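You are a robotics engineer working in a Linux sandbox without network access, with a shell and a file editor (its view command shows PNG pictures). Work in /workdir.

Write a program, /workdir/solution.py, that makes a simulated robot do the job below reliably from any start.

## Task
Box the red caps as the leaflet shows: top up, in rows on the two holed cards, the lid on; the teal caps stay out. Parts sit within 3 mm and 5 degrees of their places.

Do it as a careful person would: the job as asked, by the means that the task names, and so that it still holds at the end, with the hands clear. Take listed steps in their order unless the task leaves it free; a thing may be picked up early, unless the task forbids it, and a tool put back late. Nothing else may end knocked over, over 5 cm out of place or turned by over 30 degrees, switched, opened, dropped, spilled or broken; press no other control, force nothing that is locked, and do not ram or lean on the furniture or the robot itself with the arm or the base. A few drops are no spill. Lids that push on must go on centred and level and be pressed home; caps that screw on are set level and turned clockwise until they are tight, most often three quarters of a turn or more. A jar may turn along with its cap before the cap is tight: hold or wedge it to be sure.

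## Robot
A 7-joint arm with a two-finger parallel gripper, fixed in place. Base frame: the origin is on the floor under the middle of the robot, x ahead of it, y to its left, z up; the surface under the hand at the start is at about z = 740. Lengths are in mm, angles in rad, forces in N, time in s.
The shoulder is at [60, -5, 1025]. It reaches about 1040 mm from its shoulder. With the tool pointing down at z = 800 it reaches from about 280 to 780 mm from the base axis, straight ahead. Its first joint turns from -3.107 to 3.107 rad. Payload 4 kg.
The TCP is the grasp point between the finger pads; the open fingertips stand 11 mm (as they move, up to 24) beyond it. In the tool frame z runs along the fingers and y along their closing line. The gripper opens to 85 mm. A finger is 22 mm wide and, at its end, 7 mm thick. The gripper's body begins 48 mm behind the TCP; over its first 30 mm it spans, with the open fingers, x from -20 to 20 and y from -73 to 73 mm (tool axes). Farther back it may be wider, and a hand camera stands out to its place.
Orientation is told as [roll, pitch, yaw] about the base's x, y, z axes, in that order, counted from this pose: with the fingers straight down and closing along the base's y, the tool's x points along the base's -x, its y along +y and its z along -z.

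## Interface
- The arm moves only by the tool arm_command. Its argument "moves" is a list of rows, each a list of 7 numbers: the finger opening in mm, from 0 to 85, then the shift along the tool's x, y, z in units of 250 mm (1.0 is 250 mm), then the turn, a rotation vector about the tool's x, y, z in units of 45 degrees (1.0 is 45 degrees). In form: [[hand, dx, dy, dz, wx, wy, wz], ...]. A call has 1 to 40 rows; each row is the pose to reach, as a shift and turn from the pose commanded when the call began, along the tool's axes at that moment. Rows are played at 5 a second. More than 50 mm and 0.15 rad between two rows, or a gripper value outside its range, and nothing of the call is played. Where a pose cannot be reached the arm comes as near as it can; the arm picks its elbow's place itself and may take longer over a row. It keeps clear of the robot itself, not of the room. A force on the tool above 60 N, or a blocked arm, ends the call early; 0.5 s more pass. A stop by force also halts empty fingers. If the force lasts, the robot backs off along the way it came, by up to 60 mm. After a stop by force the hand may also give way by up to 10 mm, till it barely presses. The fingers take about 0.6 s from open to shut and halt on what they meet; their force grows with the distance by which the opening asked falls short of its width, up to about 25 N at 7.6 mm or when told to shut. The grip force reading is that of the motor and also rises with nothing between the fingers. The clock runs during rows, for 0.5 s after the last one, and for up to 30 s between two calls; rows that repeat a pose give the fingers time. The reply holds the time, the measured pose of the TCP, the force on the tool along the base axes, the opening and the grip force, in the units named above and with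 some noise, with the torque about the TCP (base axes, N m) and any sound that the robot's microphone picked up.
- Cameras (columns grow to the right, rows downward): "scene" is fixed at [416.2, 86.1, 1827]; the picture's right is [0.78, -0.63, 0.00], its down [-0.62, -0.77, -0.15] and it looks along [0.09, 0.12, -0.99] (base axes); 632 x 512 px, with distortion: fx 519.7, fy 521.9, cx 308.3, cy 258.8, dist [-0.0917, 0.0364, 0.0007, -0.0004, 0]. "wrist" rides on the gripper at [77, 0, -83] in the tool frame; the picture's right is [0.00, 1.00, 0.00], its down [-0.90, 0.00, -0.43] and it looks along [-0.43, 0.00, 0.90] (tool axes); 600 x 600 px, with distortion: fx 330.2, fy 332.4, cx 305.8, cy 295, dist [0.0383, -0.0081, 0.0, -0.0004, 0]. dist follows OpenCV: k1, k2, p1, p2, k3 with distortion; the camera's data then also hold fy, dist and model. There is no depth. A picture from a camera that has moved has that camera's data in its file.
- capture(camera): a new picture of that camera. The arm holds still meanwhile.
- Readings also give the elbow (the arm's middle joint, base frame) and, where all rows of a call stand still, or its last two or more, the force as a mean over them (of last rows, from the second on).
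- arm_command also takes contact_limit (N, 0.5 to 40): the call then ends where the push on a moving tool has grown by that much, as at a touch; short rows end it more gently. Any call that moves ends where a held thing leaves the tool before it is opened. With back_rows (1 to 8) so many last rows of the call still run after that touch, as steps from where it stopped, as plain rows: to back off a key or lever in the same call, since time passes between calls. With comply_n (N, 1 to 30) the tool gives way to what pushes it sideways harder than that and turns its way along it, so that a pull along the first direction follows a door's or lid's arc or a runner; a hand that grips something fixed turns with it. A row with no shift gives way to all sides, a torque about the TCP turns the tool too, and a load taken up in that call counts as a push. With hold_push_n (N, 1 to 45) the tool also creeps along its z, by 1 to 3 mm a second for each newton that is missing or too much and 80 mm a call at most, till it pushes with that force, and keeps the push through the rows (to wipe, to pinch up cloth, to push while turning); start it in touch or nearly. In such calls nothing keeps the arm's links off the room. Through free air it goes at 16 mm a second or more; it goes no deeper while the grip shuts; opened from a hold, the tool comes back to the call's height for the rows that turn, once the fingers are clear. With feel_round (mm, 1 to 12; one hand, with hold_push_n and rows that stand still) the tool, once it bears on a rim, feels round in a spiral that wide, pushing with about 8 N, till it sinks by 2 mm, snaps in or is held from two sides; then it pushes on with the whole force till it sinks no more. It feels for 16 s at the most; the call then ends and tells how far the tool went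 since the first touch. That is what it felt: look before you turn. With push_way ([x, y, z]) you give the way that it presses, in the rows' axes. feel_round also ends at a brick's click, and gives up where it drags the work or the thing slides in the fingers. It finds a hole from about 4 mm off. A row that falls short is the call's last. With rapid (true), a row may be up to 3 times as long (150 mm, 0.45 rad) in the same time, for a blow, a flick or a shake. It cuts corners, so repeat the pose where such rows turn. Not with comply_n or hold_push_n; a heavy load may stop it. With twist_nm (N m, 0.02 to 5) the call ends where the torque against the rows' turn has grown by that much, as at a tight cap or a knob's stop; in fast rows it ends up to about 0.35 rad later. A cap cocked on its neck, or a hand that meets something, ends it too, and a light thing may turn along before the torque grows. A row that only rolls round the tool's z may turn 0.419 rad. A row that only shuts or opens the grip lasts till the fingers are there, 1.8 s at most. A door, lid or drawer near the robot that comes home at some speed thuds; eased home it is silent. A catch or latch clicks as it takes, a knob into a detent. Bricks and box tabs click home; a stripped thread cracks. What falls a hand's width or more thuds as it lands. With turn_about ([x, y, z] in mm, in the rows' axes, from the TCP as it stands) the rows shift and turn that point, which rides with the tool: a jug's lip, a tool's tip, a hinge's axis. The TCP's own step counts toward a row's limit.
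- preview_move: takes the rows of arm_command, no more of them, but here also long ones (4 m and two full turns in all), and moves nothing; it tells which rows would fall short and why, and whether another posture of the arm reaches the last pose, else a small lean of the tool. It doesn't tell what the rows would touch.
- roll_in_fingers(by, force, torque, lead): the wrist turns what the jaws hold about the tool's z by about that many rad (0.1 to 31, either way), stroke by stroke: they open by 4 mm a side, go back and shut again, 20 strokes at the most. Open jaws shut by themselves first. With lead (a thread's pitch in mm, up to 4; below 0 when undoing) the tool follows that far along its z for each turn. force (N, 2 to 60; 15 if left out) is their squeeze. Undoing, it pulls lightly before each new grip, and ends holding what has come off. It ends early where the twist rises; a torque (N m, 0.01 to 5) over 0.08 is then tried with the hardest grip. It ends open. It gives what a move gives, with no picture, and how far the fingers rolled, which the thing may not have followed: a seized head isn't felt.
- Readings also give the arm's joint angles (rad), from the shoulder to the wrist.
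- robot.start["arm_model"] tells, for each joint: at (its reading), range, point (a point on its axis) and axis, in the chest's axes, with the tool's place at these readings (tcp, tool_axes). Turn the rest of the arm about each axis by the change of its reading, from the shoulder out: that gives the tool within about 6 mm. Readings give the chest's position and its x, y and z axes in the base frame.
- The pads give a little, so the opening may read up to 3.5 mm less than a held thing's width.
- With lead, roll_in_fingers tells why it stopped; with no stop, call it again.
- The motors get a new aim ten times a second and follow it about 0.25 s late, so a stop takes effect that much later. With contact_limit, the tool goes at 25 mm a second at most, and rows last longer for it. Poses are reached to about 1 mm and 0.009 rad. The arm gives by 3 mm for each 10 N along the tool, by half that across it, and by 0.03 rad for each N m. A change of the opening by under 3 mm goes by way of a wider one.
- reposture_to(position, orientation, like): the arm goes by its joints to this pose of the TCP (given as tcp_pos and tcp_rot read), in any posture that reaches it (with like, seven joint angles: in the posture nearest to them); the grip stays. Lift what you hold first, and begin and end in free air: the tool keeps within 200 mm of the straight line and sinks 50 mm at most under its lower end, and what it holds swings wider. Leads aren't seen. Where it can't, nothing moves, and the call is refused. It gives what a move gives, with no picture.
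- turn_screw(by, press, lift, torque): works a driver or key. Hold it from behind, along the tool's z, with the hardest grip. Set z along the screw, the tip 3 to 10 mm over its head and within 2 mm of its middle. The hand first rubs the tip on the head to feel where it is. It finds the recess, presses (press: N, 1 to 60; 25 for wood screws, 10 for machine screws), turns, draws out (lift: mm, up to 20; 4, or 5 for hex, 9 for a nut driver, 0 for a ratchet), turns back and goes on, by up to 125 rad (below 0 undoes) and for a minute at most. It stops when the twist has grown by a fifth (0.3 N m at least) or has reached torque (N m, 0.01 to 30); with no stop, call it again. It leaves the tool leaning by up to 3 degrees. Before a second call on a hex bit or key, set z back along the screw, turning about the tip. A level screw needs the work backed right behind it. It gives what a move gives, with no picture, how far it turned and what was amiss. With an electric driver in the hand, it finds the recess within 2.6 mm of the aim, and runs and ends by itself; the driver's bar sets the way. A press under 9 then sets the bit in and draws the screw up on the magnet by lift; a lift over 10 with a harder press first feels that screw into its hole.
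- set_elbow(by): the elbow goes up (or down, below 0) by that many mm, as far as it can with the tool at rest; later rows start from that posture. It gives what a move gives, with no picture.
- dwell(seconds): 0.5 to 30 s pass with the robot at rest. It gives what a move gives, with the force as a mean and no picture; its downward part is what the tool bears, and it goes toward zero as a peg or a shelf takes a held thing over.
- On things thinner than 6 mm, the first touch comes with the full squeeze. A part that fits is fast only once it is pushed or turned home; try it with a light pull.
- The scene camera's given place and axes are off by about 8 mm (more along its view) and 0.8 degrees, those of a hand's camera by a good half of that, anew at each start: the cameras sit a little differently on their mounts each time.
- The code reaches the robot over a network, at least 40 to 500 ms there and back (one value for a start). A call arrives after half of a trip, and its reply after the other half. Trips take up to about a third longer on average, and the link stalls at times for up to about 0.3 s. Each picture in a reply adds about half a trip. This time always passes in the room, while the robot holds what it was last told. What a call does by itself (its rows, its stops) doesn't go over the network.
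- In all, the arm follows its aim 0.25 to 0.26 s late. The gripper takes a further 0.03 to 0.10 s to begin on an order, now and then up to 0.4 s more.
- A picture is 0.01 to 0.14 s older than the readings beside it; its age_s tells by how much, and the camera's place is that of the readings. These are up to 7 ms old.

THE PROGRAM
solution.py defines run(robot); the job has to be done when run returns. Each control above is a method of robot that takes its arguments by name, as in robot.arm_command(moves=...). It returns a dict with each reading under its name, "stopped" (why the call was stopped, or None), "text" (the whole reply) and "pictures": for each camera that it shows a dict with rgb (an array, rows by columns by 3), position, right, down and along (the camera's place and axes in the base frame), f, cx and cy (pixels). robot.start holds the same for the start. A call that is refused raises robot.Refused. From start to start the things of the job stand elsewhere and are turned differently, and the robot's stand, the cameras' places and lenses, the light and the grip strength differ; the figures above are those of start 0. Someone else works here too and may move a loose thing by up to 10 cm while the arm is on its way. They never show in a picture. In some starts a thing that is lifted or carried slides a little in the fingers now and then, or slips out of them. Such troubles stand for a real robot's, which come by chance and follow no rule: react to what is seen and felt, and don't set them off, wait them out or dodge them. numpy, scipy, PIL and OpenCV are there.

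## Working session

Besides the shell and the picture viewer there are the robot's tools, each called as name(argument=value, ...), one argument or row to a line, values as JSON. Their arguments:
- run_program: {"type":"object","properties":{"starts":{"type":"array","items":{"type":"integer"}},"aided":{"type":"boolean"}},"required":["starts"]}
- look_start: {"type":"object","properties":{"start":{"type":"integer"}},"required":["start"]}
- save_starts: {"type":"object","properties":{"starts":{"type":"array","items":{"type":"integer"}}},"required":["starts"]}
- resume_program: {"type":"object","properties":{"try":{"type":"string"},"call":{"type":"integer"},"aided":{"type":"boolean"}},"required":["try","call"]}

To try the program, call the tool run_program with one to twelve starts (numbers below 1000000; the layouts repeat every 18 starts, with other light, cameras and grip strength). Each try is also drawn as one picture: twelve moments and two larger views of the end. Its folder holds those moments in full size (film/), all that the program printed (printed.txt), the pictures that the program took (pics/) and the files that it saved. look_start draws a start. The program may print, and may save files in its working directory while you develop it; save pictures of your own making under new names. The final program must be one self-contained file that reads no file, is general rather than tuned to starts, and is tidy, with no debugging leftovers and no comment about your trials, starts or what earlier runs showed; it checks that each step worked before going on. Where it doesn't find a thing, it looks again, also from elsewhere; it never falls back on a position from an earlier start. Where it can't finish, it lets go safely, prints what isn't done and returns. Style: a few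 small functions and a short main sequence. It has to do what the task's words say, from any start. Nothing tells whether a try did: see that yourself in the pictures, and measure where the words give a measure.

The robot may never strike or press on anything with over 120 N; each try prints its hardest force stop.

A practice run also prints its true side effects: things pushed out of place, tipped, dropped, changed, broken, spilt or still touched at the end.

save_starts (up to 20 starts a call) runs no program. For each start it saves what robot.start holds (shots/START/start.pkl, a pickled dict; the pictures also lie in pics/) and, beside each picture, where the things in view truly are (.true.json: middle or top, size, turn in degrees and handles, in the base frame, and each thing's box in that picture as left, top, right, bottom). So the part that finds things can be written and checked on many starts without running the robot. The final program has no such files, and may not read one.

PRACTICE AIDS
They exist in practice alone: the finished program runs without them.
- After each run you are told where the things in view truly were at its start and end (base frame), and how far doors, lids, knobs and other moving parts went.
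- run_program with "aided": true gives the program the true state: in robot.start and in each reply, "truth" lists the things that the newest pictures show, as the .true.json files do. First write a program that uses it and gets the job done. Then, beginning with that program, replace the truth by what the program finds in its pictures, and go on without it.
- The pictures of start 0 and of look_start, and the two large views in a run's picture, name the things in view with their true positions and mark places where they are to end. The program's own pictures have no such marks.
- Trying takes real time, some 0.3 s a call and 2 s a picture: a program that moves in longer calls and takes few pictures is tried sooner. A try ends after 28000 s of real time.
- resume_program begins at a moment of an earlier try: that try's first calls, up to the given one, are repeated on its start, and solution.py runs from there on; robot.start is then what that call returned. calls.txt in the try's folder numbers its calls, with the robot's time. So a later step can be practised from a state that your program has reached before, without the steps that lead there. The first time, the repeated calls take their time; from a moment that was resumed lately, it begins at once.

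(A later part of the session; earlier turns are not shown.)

```bash
cd /workdir && ls -la . src dev runs && cat build.sh && cat src/1_parts.py
```

```text
.:
total 132
drwxr-xr-x 10 agent agent  4096 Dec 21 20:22 .
drwxr-xr-x 22 root  root   4096 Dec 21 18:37 ..
-rwxr-xr-x  1 agent agent   231 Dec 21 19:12 build.sh
-rw-r--r--  1 agent agent 40406 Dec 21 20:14 clean.py
drwxr-xr-x  2 agent agent  4096 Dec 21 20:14 dev
drwxr-xr-x  3 agent agent  4096 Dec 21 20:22 old
drwxr-xr-x  2 agent agent  4096 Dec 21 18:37 pics
drwxr-xr-x 19 agent agent  4096 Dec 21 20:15 runs
drwxr-xr-x 20 agent agent  4096 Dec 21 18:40 shots
-rw-r--r--  1 agent agent 46013 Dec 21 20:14 solution.py
drwxr-xr-x  2 agent agent  4096 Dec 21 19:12 src
drwxr-xr-x  3 agent agent  4096 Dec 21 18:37 start0
drwxr-xr-x  2 agent agent  4096 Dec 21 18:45 v

dev:
total 72
drwxr-xr-x  2 agent agent 4096 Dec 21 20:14 .
drwxr-xr-x 10 agent agent 4096 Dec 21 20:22 ..
-rw-r--r--  1 agent agent 1973 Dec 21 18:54 base.py
-rw-r--r--  1 agent agent 1160 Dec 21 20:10 capset.py
-rw-r--r--  1 agent agent 4308 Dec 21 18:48 geo.py
-rw-r--r--  1 agent agent 4913 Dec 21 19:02 geo2.py
-rw-r--r--  1 agent agent 1312 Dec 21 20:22 load.py
-rw-r--r--  1 agent agent  605 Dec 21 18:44 mont.py
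-rw-r--r--  1 agent agent 4308 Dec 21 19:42 shim.py
-rw-r--r--  1 agent agent  948 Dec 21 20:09 stats.py
-rw-r--r--  1 agent agent  992 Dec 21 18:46 t1.py
-rw-r--r--  1 agent agent 1360 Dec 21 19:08 t2.py
-rw-r--r--  1 agent agent  775 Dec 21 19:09 t3.py
-rw-r--r--  1 agent agent 3417 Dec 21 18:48 vis0.py
-rw-r--r--  1 agent agent 1299 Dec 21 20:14 x_flip.py

runs:
total 76
drwxr-xr-x 19 agent agent 4096 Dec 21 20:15 .
drwxr-xr-x 10 agent agent 4096 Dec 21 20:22 ..
drwxr-xr-x  4 agent agent 4096 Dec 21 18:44 002_start0
drwxr-xr-x  4 agent agent 4096 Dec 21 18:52 003_start0
drwxr-xr-x  4 agent agent 4096 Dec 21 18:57 004_start0
drwxr-xr-x  4 agent agent 4096 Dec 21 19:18 005_start0
drwxr-xr-x  4 agent agent 4096 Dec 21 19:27 006_start0
drwxr-xr-x  4 agent agent 4096 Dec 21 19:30 006_start1
drwxr-xr-x  4 agent agent 4096 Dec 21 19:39 006_start2
drwxr-xr-x  4 agent agent 4096 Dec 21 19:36 006_start3
drwxr-xr-x  4 agent agent 4096 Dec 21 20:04 007_start10
drwxr-xr-x  4 agent agent 4096 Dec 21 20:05 007_start15
drwxr-xr-x  4 agent agent 4096 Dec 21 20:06 007_start4
drwxr-xr-x  4 agent agent 4096 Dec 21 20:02 007_start5
drwxr-xr-x  4 agent agent 4096 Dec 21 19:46 007_start6
drwxr-xr-x  4 agent agent 4096 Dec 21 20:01 007_start7
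drwxr-xr-x  4 agent agent 4096 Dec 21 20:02 007_start8
drwxr-xr-x  4 agent agent 4096 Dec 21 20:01 007_start9
drwxr-xr-x  4 agent agent 4096 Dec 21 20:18 008_start0

src:
total 60
drwxr-xr-x  2 agent agent  4096 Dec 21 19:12 .
drwxr-xr-x 10 agent agent  4096 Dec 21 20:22 ..
-rw-r--r--  1 agent agent  5510 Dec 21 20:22 1_parts.py
-rw-r--r--  1 agent agent 16549 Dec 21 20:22 2_vision.py
-rw-r--r--  1 agent agent  8114 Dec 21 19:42 3_arm.py
-rw-r--r--  1 agent agent 16098 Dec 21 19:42 4_job.py
#!/bin/bash
cd /workdir; cat src/*.py > clean.py
if [ "$1" = clean ]; then cp clean.py solution.py; else cat clean.py dev/shim.py $@ > solution.py; fi
python3 -c "import ast;ast.parse(open('solution.py').read())" && wc -l clean.py
"""Boxes the red caps: card, two rows of caps, card, two rows of caps, lid.

Things are measured by fitting their edges in the hand camera's pictures.
Lengths are in mm, angles in rad, poses in the base frame.
"""
import copy
from collections import namedtuple

import cv2
import numpy as np
from scipy.spatial.transform import Rotation

UP = np.array([0.0, 0.0, 1.0])
DOWN_AXES = np.diag([-1.0, 1.0, -1.0])
RED, TEAL, BROWN, LIGHT = range(4)      # picture channels in which edges are sought

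# The robot.
SHOULDER = np.array([60.0, 0.0, 1025.0])
WRIST_TO_TCP = 309.0
CAMERA_AT = np.array([77.0, 0.0, -83.3])
CAMERA_AXES = np.array([[0, 1, 0], [-0.903, 0, -0.4296], [-0.4296, 0, 0.903]]).T
WORKSPACE = np.array([[200.0, -700.0], [980.0, 900.0]])
NOMINAL_TABLE = 740.0

# The parts. Each has its origin in the middle of its underside and x along its length.
CAP_RADIUS, CAP_HEIGHT = 15.25, 21.0
CARD_FACE, HOLE_FLOOR, HOLE_RADIUS = 6.0, 2.4, 16.7
HOLE_XS, HOLE_Y = (-55.5, -20.5, 20.5, 55.5), 26.0
WALL, FLOOR, RIM = 3.5, 4.3, 54.0
OPENING = (80.0, 61.0)
LID_FACE = 19.0
FIN_HEIGHT = 21.0
TRAY_FLOOR = 4.0


class Trouble(Exception):
    """The job cannot go on."""


# ---------------------------------------------------------------- geometry

def turn(vector):
    return Rotation.from_rotvec(vector).as_matrix()


def rotvec(matrix):
    return Rotation.from_matrix(matrix).as_rotvec()


def unit(v):
    return v / (np.linalg.norm(v, axis=-1, keepdims=True) + 1e-12)


def wrap(angle):
    return (angle + np.pi) % (2 * np.pi) - np.pi


def bearing(v):
    return np.arctan2(v[1], v[0])


def apart(a, b):
    """The distance of two points as seen from above."""
    return np.hypot(a[0] - b[0], a[1] - b[1])


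class Pose(namedtuple("Pose", "p R")):
    def __matmul__(self, other):
        return Pose(self.p + self.R @ other.p, self.R @ other.R)

    def inverse(self):
        return Pose(-self.R.T @ self.p, self.R.T)

    def points(self, local):
        return self.p + np.asarray(local, float) @ self.R.T

    def shifted(self, by):
        return Pose(self.p + by, self.R)

    def tilt(self):
        return np.arccos(np.clip(self.R[2, 2], -1, 1))


def flat(p, yaw=0.0):
    return Pose(np.array(p, float), turn(yaw * UP))


def hand_axes(heading, lean=0.0):
    """Tool axes with the camera on the heading's side and the fingers leaning that way."""
    return turn((heading + np.pi) * UP) @ turn([0, lean, 0]) @ DOWN_AXES


def heading_of(R):
    return bearing(R[:, 1]) + np.pi / 2


def rectangle(a, b, z, x=0.0):
    return np.array([[x + a, -b, z], [x + a, b, z], [x - a, b, z], [x - a, -b, z]], float)


def circle(r, z, x=0.0, y=0.0, n=32):
    t = np.arange(n) * 2 * np.pi / n
    return np.c_[x + r * np.cos(t), y + r * np.sin(t), np.full(n, z)]


def block(a, b, height):
    return np.vstack([rectangle(a, b, 0), rectangle(a, b, height)])


def along_loop(loop, spacing):
    """Points spread evenly along a closed polygon, and its direction at each."""
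    steps = np.roll(loop, -1, 0) - loop
    lengths = np.linalg.norm(steps, axis=1)
    ends = np.cumsum(lengths)
    s = np.arange(spacing / 2, ends[-1], spacing)
    i = np.searchsorted(ends, s)
    return loop[i] + steps[i] * (1 - (ends[i] - s) / lengths[i])[:, None], unit(steps[i])


# A shape has a convex body, whose outline shows in one channel, and loops drawn on its
# top. Seen from above, a loop has its lighter side on the left.
Shape = namedtuple("Shape", "name body channel loops top")
HOLES = [(x, y) for y in (HOLE_Y, -HOLE_Y) for x in HOLE_XS]
CAP = Shape("cap", np.vstack([circle(15.35, 0), circle(15.2, 18.5), circle(14.7, 19.9),
                              circle(13.4, 20.7)]), RED, [], CAP_HEIGHT)
TEAL_CAP = CAP._replace(channel=TEAL)
CAP_TOP = CAP._replace(body=circle(14.8, 19.9))
CARD = Shape("card", block(78, 59, CARD_FACE), BROWN,
             [circle(HOLE_RADIUS, CARD_FACE, x, y)[::-1] for x, y in HOLES], CARD_FACE)
CARD_HOLES = CARD._replace(channel=None)
CARTON = Shape("carton", block(83.5, 64.5, RIM), BROWN, [rectangle(*OPENING, RIM)[::-1]], RIM)
LID = Shape("lid", block(88.4, 69.3, LID_FACE), BROWN,
            [rectangle(31, 11, LID_FACE, x) for x in (-46, 46)], LID_FACE)
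TRAY = Shape("tray", block(89, 89, 12), BROWN, [rectangle(89, 89, 12)], 12.0)


class Thing:
    def __init__(self, shape, pose):
        self.shape, self.pose = shape, pose

    def body(self):
        return self.pose.points(self.shape.body)

    def middle(self):
        return self.pose.points([0, 0, self.shape.top / 2])

    def set_axes(self, axes):
        """Turns the thing about its middle."""
        self.pose = Pose(self.middle() - axes[:, 2] * self.shape.top / 2, axes)


def fingertip(gap):
    """How far the fingertips stand beyond the TCP at this opening."""
    return np.sqrt(57.5 ** 2 - (gap / 2 - 5.7) ** 2) - 33.2


def hand_blocks(gap):
    """The gripper as convex blocks in the tool frame."""
    g, t = gap / 2, fingertip(gap)
    profiles = [(11, [(g, t), (g + 7.5, t), (g + 7.5, t - 38), (g, t - 38)]),
                (8, [(g + 7, t - 6), (g + 12, t - 10), (g + 15, t - 38), (g + 7, t - 38)]),
                (8, [(g + 15, t - 37), (g + 31, t - 46), (68, -70), (g + 15, -70)]),
                (19, [(g + 1, t - 44), (g + 13, t - 44), (24, -72), (6, -72)]),
                (20, [(0, -56), (30, -56), (40, -75), (0, -75)])]
    return [np.array([(x, side * y, z) for x in (-half, half) for y, z in profile], float)
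            for half, profile in profiles for side in (-1, 1)]
```

```bash
cd /workdir && cat src/2_vision.py
```

```text
# ---------------------------------------------------------------- pictures

# How far a thing may be off when it is measured: three shifts and three turns.
LYING = (20, 20, 0.5, 1e-4, 1e-4, 0.2)
STANDING = (20, 20, 3, 1e-4, 1e-4, 1e-4)
FALLEN = (20, 20, 20, 0.3, 0.3, 0.3)


class View:
    """A picture of the hand camera. `mount` is the camera's error on its mount."""

    def __init__(self, picture, tcp, gap, mount):
        axes = np.array([picture["right"], picture["down"], picture["along"]]).T
        axes = Rotation.from_matrix(axes).as_matrix()
        self.given = Pose(tcp + axes @ CAMERA_AXES.T @ CAMERA_AT, axes)
        self.hand = Pose(tcp, Rotation.from_matrix(axes @ CAMERA_AXES.T).as_matrix())
        self.mount = mount
        self.focal = np.array([picture["f"], picture.get("fy", picture["f"])])
        self.centre = np.array([picture["cx"], picture["cy"]])
        self.dist = np.array(picture.get("dist", np.zeros(5)), float)
        self.rgb = picture["rgb"].astype(np.float32)
        r, g, b = cv2.split(self.rgb)
        redness = 120 * np.tanh((r - 2 * g + b) / 100)      # levels off, so highlights make no edge
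        self.channels = np.dstack([redness, g - r, r - b, (r + g + b) / 3])
        r, g, b = cv2.split(cv2.GaussianBlur(self.rgb, (0, 0), 0.8))
        self.patches = {RED: (r - g > 0.42 * (r + 10)) & (r - b > 0.38 * (r + 10)) & (g - b < 0.25 * r),
                        TEAL: (b - r > 0.45 * (b + 10)) & (g - r > 0.38 * (g + 10))}
        self.free = np.zeros(r.shape, bool)
        self.free[4:-4, 4:-4] = True
        self.free &= ~self.covered([self.hand.points(corners) for corners in hand_blocks(gap)], 9)

    @property
    def camera(self):
        return self.given @ Pose(self.mount[:3], turn(self.mount[3:]))

    def project(self, points):
        q = self.camera.inverse().points(points)
        x, y = np.moveaxis(np.clip(q[..., :2] / np.maximum(q[..., 2:], 1), -1.6, 1.6), -1, 0)
        k1, k2, p1, p2, k3 = self.dist
        rr = x * x + y * y
        k = 1 + rr * (k1 + rr * (k2 + rr * k3))
        bent = np.stack([x * k + 2 * p1 * x * y + p2 * (rr + 2 * x * x),
                         y * k + 2 * p2 * x * y + p1 * (rr + 2 * y * y)], -1)
        return bent * self.focal + self.centre

    def on_plane(self, pixel, z):
        lens = np.array([[self.focal[0], 0, self.centre[0]], [0, self.focal[1], self.centre[1]], [0, 0, 1]])
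        xy = cv2.undistortPoints(np.array([[pixel]], float), lens, self.dist).ravel()
        camera = self.camera
        ray = camera.R @ [xy[0], xy[1], 1]
        return camera.p + ray * (z - camera.p[2]) / min(ray[2], -1e-3)

    def covered(self, bodies, margin=0):
        """The pixels that these convex bodies cover."""
        mask = np.zeros(self.rgb.shape[:2], np.uint8)
        for corners in bodies:
            cv2.fillConvexPoly(mask, cv2.convexHull(np.round(self.project(corners)).astype(np.int32)), 1)
        return grown(mask, margin)

    def only(self, mask):
        """The same view, of which only these pixels count."""
        view = copy.copy(self)
        view.free = self.free & mask
        return view

    def without(self, things, margin):
        return self.only(~self.covered([thing.body() for thing in things], margin))

    def outline(self, corners):
        """Those corners of a convex body that make its outline."""
        q = self.camera.inverse().points(corners)
        xy = (q[:, :2] / np.maximum(q[:, 2:], 1)).astype(np.float32)
        return corners[cv2.convexHull(xy, clockwise=True, returnPoints=False).ravel()]


def grown(mask, margin):
    kernel = np.ones((2 * abs(margin) + 1,) * 2, np.uint8)
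    return (cv2.dilate if margin > 0 else cv2.erode)(mask.astype(np.uint8), kernel) > 0


def sample(image, pixels, mode=cv2.INTER_LINEAR):
    return cv2.remap(image, pixels[..., 0].astype(np.float32), pixels[..., 1].astype(np.float32), mode)


def within(mask, pixels):
    return sample(mask.view(np.uint8), np.reshape(pixels, (-1,) + pixels.shape[-2:]), cv2.INTER_NEAREST) > 0


Edges = namedtuple("Edges", "points slopes misses found on_loop")


def match_edges(view, thing, reach):
    """Seeks the thing's edges up to `reach` pixels from where its pose puts them."""
    parts = [(thing.pose.points(loop), LIGHT) for loop in thing.shape.loops]
    if thing.shape.channel is not None:
        parts.append((view.outline(thing.body()), thing.shape.channel))
    runs = [along_loop(loop, 4.0 if thing.shape.loops else 1.5) for loop, _ in parts]
    points, ways = (np.vstack(column) for column in zip(*runs))
    channel = np.concatenate([np.full(len(run[0]), c) for run, (_, c) in zip(runs, parts)])
    pixels = view.project(points)
    seen = within(view.free, pixels)[0]
    points, ways, channel, pixels = points[seen], ways[seen], channel[seen], pixels[seen]
    if not len(points):
        return Edges(points, points, np.zeros(0), np.zeros(0, bool), np.zeros(0, bool))
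    jacobian = (view.project(points[:, None] + 0.1 * np.eye(3)) - pixels[:, None]) / 0.1
    tangent = unit(np.einsum("nk,nkj->nj", ways, jacobian))
    normal = np.c_[-tangent[:, 1], tangent[:, 0]]
    steps = np.arange(-reach - 1.5, reach + 1.6, 0.5)
    lines = pixels[:, None] + normal[:, None] * steps[:, None]
    rows = np.arange(len(points))
    profile = sum(sample(view.channels, lines + k * tangent[:, None], cv2.INTER_CUBIC)
                  for k in (-1, 0, 1))[rows, :, channel] / 3
    fall, steps = profile[:, :-4] - profile[:, 4:], steps[2:-2]
    best = (fall * (1 - 0.4 * (steps / (reach + 1)) ** 2))[:, 1:-1].argmax(1) + 1
    a, b, c = (fall[rows, best + k] for k in (-1, 0, 1))
    peak = np.clip(0.25 * (a - c) / np.minimum(a - 2 * b + c, -1e-6), -1, 1)
    found = (b > np.where(channel < BROWN, 15, 6)) & (np.abs(peak) < 0.6)
    return Edges(points, np.einsum("nkj,nj->nk", jacobian, normal), steps[best] + peak, found, channel == LIGHT)


def fit(things, views, slack, reaches, axes=np.eye(3), calibrate=False):
    """Moves the things, and with `calibrate` the camera's mount, till their edges match."""
    size = 6 * len(things) + 6
    basis = np.kron(np.eye(2), axes)
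    prior = np.r_[np.tile(slack, len(things)), np.repeat([5, 0.01] if calibrate else [1e-6, 1e-8], 3)] ** -2.0
    moved = np.zeros(size)
    for reach in reaches:
        terms = []
        for i, thing in enumerate(things):
            for view in views:
                e = match_edges(view, thing, reach)
                points, slopes, camera = e.points[e.found], e.slopes[e.found], view.camera
                rows = np.hstack([np.c_[slopes, np.cross(points - thing.middle(), slopes)] @ basis,
                                  -slopes @ camera.R, -np.cross(points - camera.p, slopes) @ camera.R])
                terms.append((np.r_[6 * i:6 * i + 6, size - 6:size], rows, e.misses[e.found]))
        step = np.zeros(size)
        for scale in np.geomspace(reach, max(reach / 5, 0.4), 6):
            lhs, rhs = np.diag(prior), -prior * moved
            for index, rows, misses in terms:
                weighted = rows.T / (1 + ((rows @ step[index] - misses) / scale) ** 2) ** 2
                lhs[np.ix_(index, index)] += weighted @ rows
                rhs[index] += weighted @ misses
            step = np.linalg.solve(lhs, rhs)
        moved += step
        for i, thing in enumerate(things):
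            change = basis @ step[6 * i:6 * i + 6]
            thing.pose = thing.pose.shifted(change[:3])
            thing.set_axes(turn(change[3:]) @ thing.pose.R)
        if calibrate:
            views[0].mount += step[-6:]


def agreement(thing, views):
    """The share of the thing's edges in view that lie where its pose puts them."""
    edges = [match_edges(view, thing, 2) for view in views]
    good = np.concatenate([e.found & (np.abs(e.misses) < 1.0) for e in edges])
    on_loop = np.concatenate([e.on_loop for e in edges])
    if len(good) < 12 or (thing.shape.loops and on_loop.sum() < 10):
        return 0.0
    return min(good.mean(), good[on_loop].mean()) if thing.shape.loops else good.mean()


def best_fit(shape, guesses, views, slack, reaches, axes=np.eye(3), enough=0.9):
    """Fits the shape from one guess after another. The best agreement, and that thing."""
    best = (0.0, None)
    for guess in guesses:
        thing = Thing(shape, guess)
        fit([thing], views, slack, reaches, axes)
        best = max(best, (agreement(thing, views), thing), key=lambda item: item[0])
        if best[0] > enough:
            break
    return best


def refit(thing, views, slack=LYING, reaches=(12, 6, 3, 2), least=0.6):
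    """Measures a thing anew near its last pose. False, and no change, if it is not there."""
    score, found = best_fit(thing.shape, [thing.pose], views, slack, reaches)
    if score > least:
        thing.pose = found.pose
    return score > least


def cap_pixels(view, channel, z):
    """The middles of the patches of a colour that, at height z, are as wide as a cap."""
    solid = view.patches[channel].astype(np.uint8)
    contours, _ = cv2.findContours(solid, cv2.RETR_CCOMP, cv2.CHAIN_APPROX_SIMPLE)
    cv2.drawContours(solid, [c for c in contours if cv2.contourArea(c) < 400], -1, 1, -1)
    depth = cv2.GaussianBlur(cv2.distanceTransform(solid & view.free, cv2.DIST_L2, 5), (0, 0), 1.5)
    peaks = np.argwhere((depth >= cv2.dilate(depth, np.ones((7, 7)))) & (depth > 3))
    kept = []
    for row, column in sorted(peaks, key=lambda rc: -depth[rc[0], rc[1]]):
        spot = view.on_plane((column, row), z)
        radius = (depth[row, column] + 1) * view.camera.inverse().points(spot)[2] / view.focal[0]
        inside = np.all(spot[:2] > WORKSPACE[0]) and np.all(spot[:2] < WORKSPACE[1])
        if inside and 8 < radius < 24 and all(apart(spot, other) > 22 for other, _ in kept):
            kept.append((spot, np.array([column, row])))
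    return [pixel for _, pixel in kept]


def standing_caps(views, table):
    """A first guess at the red caps, which needs no exact camera."""
    caps = []
    for view in views:
        for pixel in cap_pixels(view, RED, table + 11):
            spot = view.on_plane(pixel, table + 11)
            if all(apart(spot, cap.pose.p) > 22 for cap in caps):
                caps.append(Thing(CAP, flat(spot - 10 * UP)))
    return caps


def cap_at(shape, view, pixel, views, table):
    """The cap that shows at a pixel, standing, upside down or on its side, and its agreement."""
    def guesses(attitudes, heights):
        return [Pose(view.on_plane(pixel, table + z) - R[:, 2] * CAP_HEIGHT / 2, R) for z in heights for R in attitudes]

    best = best_fit(shape, guesses([np.eye(3)], [12]), views, STANDING, (6, 4, 2))
    if best[0] < 0.8:
        attitudes = [np.eye(3)] + [turn(k * np.pi / 4 * UP) @ turn([0, np.pi / 2, 0]) for k in range(4)]
        fallen = best_fit(shape, guesses(attitudes, [14, 29, 44, 62]), views, FALLEN, (8, 5, 3, 2))
        if fallen[0] > best[0] + 0.08 and table + 6 < fallen[1].middle()[2] < table + 80:
            return fallen
    return best


def find_caps(shape, views, table):
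    """All caps of a colour that the views show."""
    caps = []
    for view in views:
        for pixel in cap_pixels(view, shape.channel, table + 11):
            if not view.covered([cap.body() for cap in caps], 2)[pixel[1], pixel[0]]:
                score, cap = cap_at(shape, view, pixel, views, table)
                if score > 0.5 and all(np.linalg.norm(cap.middle() - c.middle()) > 16 for c in caps):
                    caps.append(cap)
    return caps


def hollow(cap, view):
    """Whether the upper end of a standing cap is the open one: dark inside a red ring."""
    end = cap.pose @ flat([0, 0, CAP_HEIGHT * (cap.pose.R[2, 2] > 0)])
    red = view.rgb[..., 0] - view.rgb[..., 1]
    inner, ring = (np.median(sample(red, view.project(end.points([circle(r, 0) for r in radii]))))
                   for radii in ((6, 9, 11.5), (14,)))
    return inner < 0.85 * ring


def edge_map(views, z, area, cell):
    """The direction of the brown and the light edges, as seen from above on the plane z."""
    x, y = np.meshgrid(*(np.arange(lo, hi, cell) for lo, hi in area.T))
    field, count = np.zeros(x.shape + (2, 2), np.float32), np.zeros(x.shape, np.float32)
    for view in views:
        pixels = view.project(np.dstack([x, y, np.full(x.shape, z)]))
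        image = cv2.GaussianBlur(sample(view.channels, pixels)[..., BROWN:], (0, 0), 0.7)
        seen = grown(within(view.free, pixels), -2)
        slope = np.stack(np.gradient(image, axis=(1, 0)), -1)
        field += seen[..., None, None] * slope / (np.linalg.norm(slope, axis=-1, keepdims=True) + 4)
        count += seen
    return field.reshape(x.shape + (4,)) / np.maximum(count, 1)[..., None]


def top_edges(shape, spacing):
    """Points on the edges of a shape's top, each with its weighted way to the lighter side,
    and the first of its two channels in an edge map."""
    for first, loops in ((0, [shape.body[-4:]]), (2, shape.loops)):
        points, ways = (np.vstack(column) for column in zip(*(along_loop(loop, spacing) for loop in loops)))
        yield points, np.cross(UP, ways) / len(points), first


def search(shape, views, z, cell=2.5, half=52):
    """All things of a shape that the views show lying flat at height z, the surest first."""
    field = np.pad(edge_map(views, z + shape.top, WORKSPACE, cell), ((half, half), (half, half), (0, 0)))
    yaws, scores = np.radians(np.arange(0, 180, 3)), []
    for yaw in yaws:
        pattern = np.zeros((2 * half + 1, 2 * half + 1, 4), np.float32)
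        for points, normals, k in top_edges(shape, cell):
            column, row = (np.round(points @ turn(yaw * UP)[:2].T / cell).astype(int) + half).T
            pattern[row, column, k:k + 2] = normals @ turn(yaw * UP)[:2].T
        scores.append(cv2.matchTemplate(field, pattern, cv2.TM_CCORR))
    best, best_yaw = np.max(scores, 0), yaws[np.argmax(scores, 0)]
    found, kept = [], []
    for _ in range(8):
        row, column = np.unravel_index(best.argmax(), best.shape)
        cv2.circle(best, (int(column), int(row)), int(40 / cell), -1, -1)
        guess = flat([*(WORKSPACE[0] + cell * np.array([column, row])), z], best_yaw[row, column])
        found.append(best_fit(shape, [guess], views, LYING, (5, 3, 2)))
    for score, thing in sorted(found, key=lambda item: -item[0]):
        if score > 0.55 and all(apart(thing.pose.p, other.pose.p) > 80 for other in kept):
            kept.append(thing)
    return kept


def search_fallen(shape, views, table, place, cell=2.5, layer=5.0):
    """A card or the lid near a place, however it leans, and its agreement.

    Many random poses climb toward the edges that the views show at each height.
    """
    origin = np.r_[place[:2] - 280, table]
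    area = np.array([origin[:2], origin[:2] + 560])
    volume = np.array([cv2.GaussianBlur(edge_map(views, table + z, area, cell), (0, 0), 0.8)
                       for z in np.arange(0, 140, layer)])
    limit = np.array(volume.shape[2::-1]) - 1

    def poses(guesses):
        """A guess is x, y, the height of the lowest corner, two tilts and the yaw."""
        R = (Rotation.from_rotvec(guesses[:, 3:] * [1, 1, 0]) * Rotation.from_rotvec(guesses[:, 5:] * UP)).as_matrix()
        return guesses[:, :3] - (R[:, 2] @ shape.body.T).min(1)[:, None] * UP, R

    def scores(guesses):
        p, R = poses(guesses)
        total = 0
        for points, normals, k in top_edges(shape, 12.0):
            cells = ((p - origin)[:, :, None] + R @ points.T) / np.array([cell, cell, layer])[:, None]
            x, y, z = np.clip(np.round(cells).astype(int), 0, limit[:, None]).transpose(1, 0, 2)
            total += np.einsum("npk,nkp->n", volume[z, y, x, k:k + 2], R[:, :2] @ normals.T)
        return total

    rng = np.random.default_rng(0)
    batches = [np.c_[rng.uniform(place[:2] - 170, place[:2] + 170, (20000, 2)), table + 56 * rng.random(20000) ** 3,
                     rng.normal(0, 0.35, (20000, 2)), rng.uniform(0, np.pi, 20000)] for _ in range(15)]
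    guesses = np.vstack([batch[np.argsort(-scores(batch))[:60]] for batch in batches])
    for spread in np.geomspace(1, 0.15, 24):
        tries = guesses + spread * rng.normal(size=(16,) + guesses.shape) * [7, 7, 7, 0.14, 0.14, 0.1]
        tries[0] = guesses
        guesses = tries[scores(tries.reshape(-1, 6)).reshape(16, -1).argmax(0), np.arange(len(guesses))]
    best = guesses[np.argsort(-scores(guesses))[:25]]
    return best_fit(shape, [Pose(*pair) for pair in zip(*poses(best))], views, FALLEN, (5, 3, 2, 2))
```

```bash
cd /workdir && cat src/3_arm.py
```

```text
# ---------------------------------------------------------------- the arm

class Arm:
    """Moves the tool to poses in the base frame and keeps the newest readings."""

    def __init__(self, robot):
        self.robot = robot
        self.mount = np.zeros(6)
        self.gap = 85.0
        self.read(robot.start)
        self.aim = self.pose

    def read(self, reply):
        axes = Rotation.from_euler("xyz", reply["tcp_rot"]).as_matrix() @ DOWN_AXES
        self.pose = Pose(np.array(reply["tcp_pos"], float), axes)
        self.width = reply["finger_gap"]
        self.joints = reply["joint angles"]

    def play(self, poses, **options):
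        """Runs through the poses. False if something ended that early."""
        for first in range(0, len(poses), 22):
            part = poses[first:first + 22]
            steps = [self.aim.inverse() @ pose for pose in part]
            rows = [[self.gap, *(s.p / 250).tolist(), *(rotvec(s.R) * 4 / np.pi).tolist()] for s in steps]
            reply = self.robot.arm_command(moves=rows, **options)
            self.read(reply)
            self.aim = part[-1]
            miss = self.aim.inverse() @ self.pose
            if reply["stopped"] or np.linalg.norm(miss.p) > 8 or np.linalg.norm(rotvec(miss.R)) > 0.03:
                self.aim = self.pose
                return False
        return True

    def move(self, *goals, step=45.0, rest=2, **options):
        """Goes straight from goal to goal, turning the way that the last joint allows."""
        poses, start = [], self.aim
        for goal in goals:
            poses += between(start, goal, step) + [goal] * rest
            start = goal
        return self.play(poses, **options)

    def travel(self, goal, level):
        """Goes up to the level, across, and down to the goal."""
        over = [pose.shifted(max(level - pose.p[2], 0) * UP) for pose in (self.aim, goal)]
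        goals = [pose for pose, end in zip(over, (self.aim, goal)) if pose.p[2] > end.p[2] + 1]
        return self.move(*goals, goal)

    def settle(self, goal, within=0.45):
        """Makes up for the joints' friction till the measured pose is over the goal."""
        for _ in range(7):
            shift, twist = goal.p - self.pose.p, rotvec(goal.R @ self.pose.R.T)
            if np.hypot(*shift[:2]) < within and abs(shift[2]) < 1 and np.linalg.norm(twist) < within / 90:
                break
            if not self.move(Pose(self.aim.p + 0.8 * shift, turn(0.7 * twist) @ self.aim.R), contact_limit=4):
                break

    def lower(self, by, force=4, step=5.0):
        """Goes down till it touches something. True if it went all the way."""
        return self.move(self.aim.shifted(-by * UP), step=step, rest=1, contact_limit=force)

    def rise(self, by):
        return self.move(self.aim.shifted(by * UP), step=25)

    def grip(self, gap):
        self.gap = float(gap)
        self.play([self.aim] * 3)

    def wound(self):
        """Whether the shoulder or the wrist has drifted toward the end of its range."""
        q = self.joints
        return abs(wrap(q[0] - bearing(self.pose.p - SHOULDER))) > 1.5 or abs(q[4]) > 1.8

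    def unwind(self, goal):
        """Goes by the joints to the goal, with the elbow up and the wrist in mid range."""
        way = bearing(goal.p - SHOULDER)
        like = [way, 0.3, 0, 1.5, 0, 1.1, wrap(heading_of(goal.R) - way)]
        angles = Rotation.from_matrix(goal.R @ DOWN_AXES).as_euler("xyz")
        self.read(self.robot.reposture_to(position=goal.p.tolist(), orientation=angles.tolist(),
                                          like=[float(q) for q in like]))
        self.aim = self.pose

    def look(self):
        picture = self.robot.capture(camera="wrist")["pictures"]["wrist"]
        return View(picture, self.pose.p, self.width, self.mount)


def between(start, goal, step):
    """Poses from start to goal. The camera never swings through the robot's side."""
    a, b = (bearing(pose.p - SHOULDER) + wrap(heading_of(pose.R) - bearing(pose.p - SHOULDER))
            for pose in (start, goal))
    base = turn(-a * UP) @ start.R
    tip = rotvec(turn(-b * UP) @ goal.R @ base.T)
    n = int(max(np.linalg.norm(goal.p - start.p) / step, np.hypot(b - a, np.linalg.norm(tip)) / 0.11)) + 1
    return [Pose(start.p + t * (goal.p - start.p), turn((a + t * (b - a)) * UP) @ turn(t * tip) @ base)
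            for t in np.arange(1, n + 1) / n]


def reachable(hand, limit=720.0):
    """Whether the arm reaches this pose and the same pose a hand's width higher."""
    wrist = hand.p - WRIST_TO_TCP * hand.R[:, 2] - SHOULDER
    within = max(np.linalg.norm(wrist), np.linalg.norm(wrist + 90 * UP)) < limit
    return within and abs(wrap(heading_of(hand.R) - bearing(hand.p - SHOULDER))) < 2.3


def camera_pose(place, heading, lean):
    """The tool pose that puts the camera at this place."""
    axes = hand_axes(heading, lean)
    return Pose(np.array(place, float) - axes @ CAMERA_AT, axes)


def facing(heading, place):
    """Of a heading and its opposite, the one that points away from the robot at this place."""
    return heading if np.cos(heading - bearing(place - SHOULDER)) > 0 else heading + np.pi


# ---------------------------------------------------------------- grasps

CAP_GAP, FIN_GAP = 42.0, 24.0


def hand_points(gap):
    """Points all over the gripper and its camera."""
    blocks = hand_blocks(gap) + [block(24, 24, 30) + CAMERA_AT - 22 * UP]
    t = np.linspace(0, 1, 7)[:, None, None, None]
    return np.unique(np.vstack([(b * t + b[:, None] * (1 - t)).reshape(-1, 3) for b in blocks]).round(), axis=0)


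def distance_to(thing, points):
    """The least distance from the points to a thing that they come down on from above."""
    x, y, z = thing.pose.inverse().points(points).T
    if thing.shape is CAP:
        return np.maximum(np.hypot(x, y) - CAP_RADIUS, np.abs(z - CAP_HEIGHT / 2) - CAP_HEIGHT / 2).min()
    a, b, top = thing.shape.body.max(0)
    side = np.maximum(np.abs(x) - a, np.abs(y) - b)
    if thing.shape is CARTON or thing.shape is TRAY:
        return np.maximum(np.maximum(side, -side - (WALL if thing.shape is CARTON else 8)), z - top).min()
    fin = np.maximum(np.maximum(np.abs(x) - 2, np.abs(y) - 26), z - top - FIN_HEIGHT)
    return np.minimum(np.maximum(side, z - top), fin).min()


def room_for(hand, points, others):
    points = hand.points(points)
    return min([10.0] + [distance_to(t, points) for t in others if apart(t.pose.p, hand.p) < 260])


def cap_grasp(cap, heading, lean):
    axes = hand_axes(heading, lean)
    return Pose(cap.middle() + 6 * UP - axes[:, 2] * (fingertip(2 * CAP_RADIUS) - 4.5), axes)


def best_cap_grasp(cap, others, liked):
    """The grasp with room for the fingers and the least lean, and its cost."""
    points, options = hand_points(CAP_GAP), []
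    for heading in liked + np.radians(np.arange(0, 360, 15)):
        for lean in np.radians([0, *range(10, 56, 4)]):
            hand = cap_grasp(cap, heading, lean)
            if reachable(hand):
                room = min(room_for(hand, points, others), 5)
                options.append((5 - room + 5 * (room < 1) + (lean > 0) * 4 + 5 * lean
                                + 0.2 * abs(wrap(heading - liked)), hand))
                break
    return min(options, key=lambda option: option[0], default=(np.inf, None))


def fin_grasp(thing):
    """The grasp on the fin of a card or the lid that leans no more than the reach needs."""
    heading = facing(bearing(thing.pose.R[:, 1]), thing.pose.p)
    for limit in (715, 728):
        for lean in np.radians(np.arange(0, 50, 2)):
            for way in (heading, heading + np.pi):
                axes = hand_axes(way, lean)
                ahead = turn(way * UP)[:, 0]
                tip = thing.pose.points([0, 0, thing.shape.top + 3]) + np.sin(lean) * (11 * UP + 10 * ahead)
                hand = Pose(tip - axes[:, 2] * fingertip(WALL), axes)
                if reachable(hand, limit):
                    return hand
    raise Trouble(f"the {thing.shape.name} is out of reach")


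def lean_of(hand):
    return np.arcsin(hand.R[2, 0])
```

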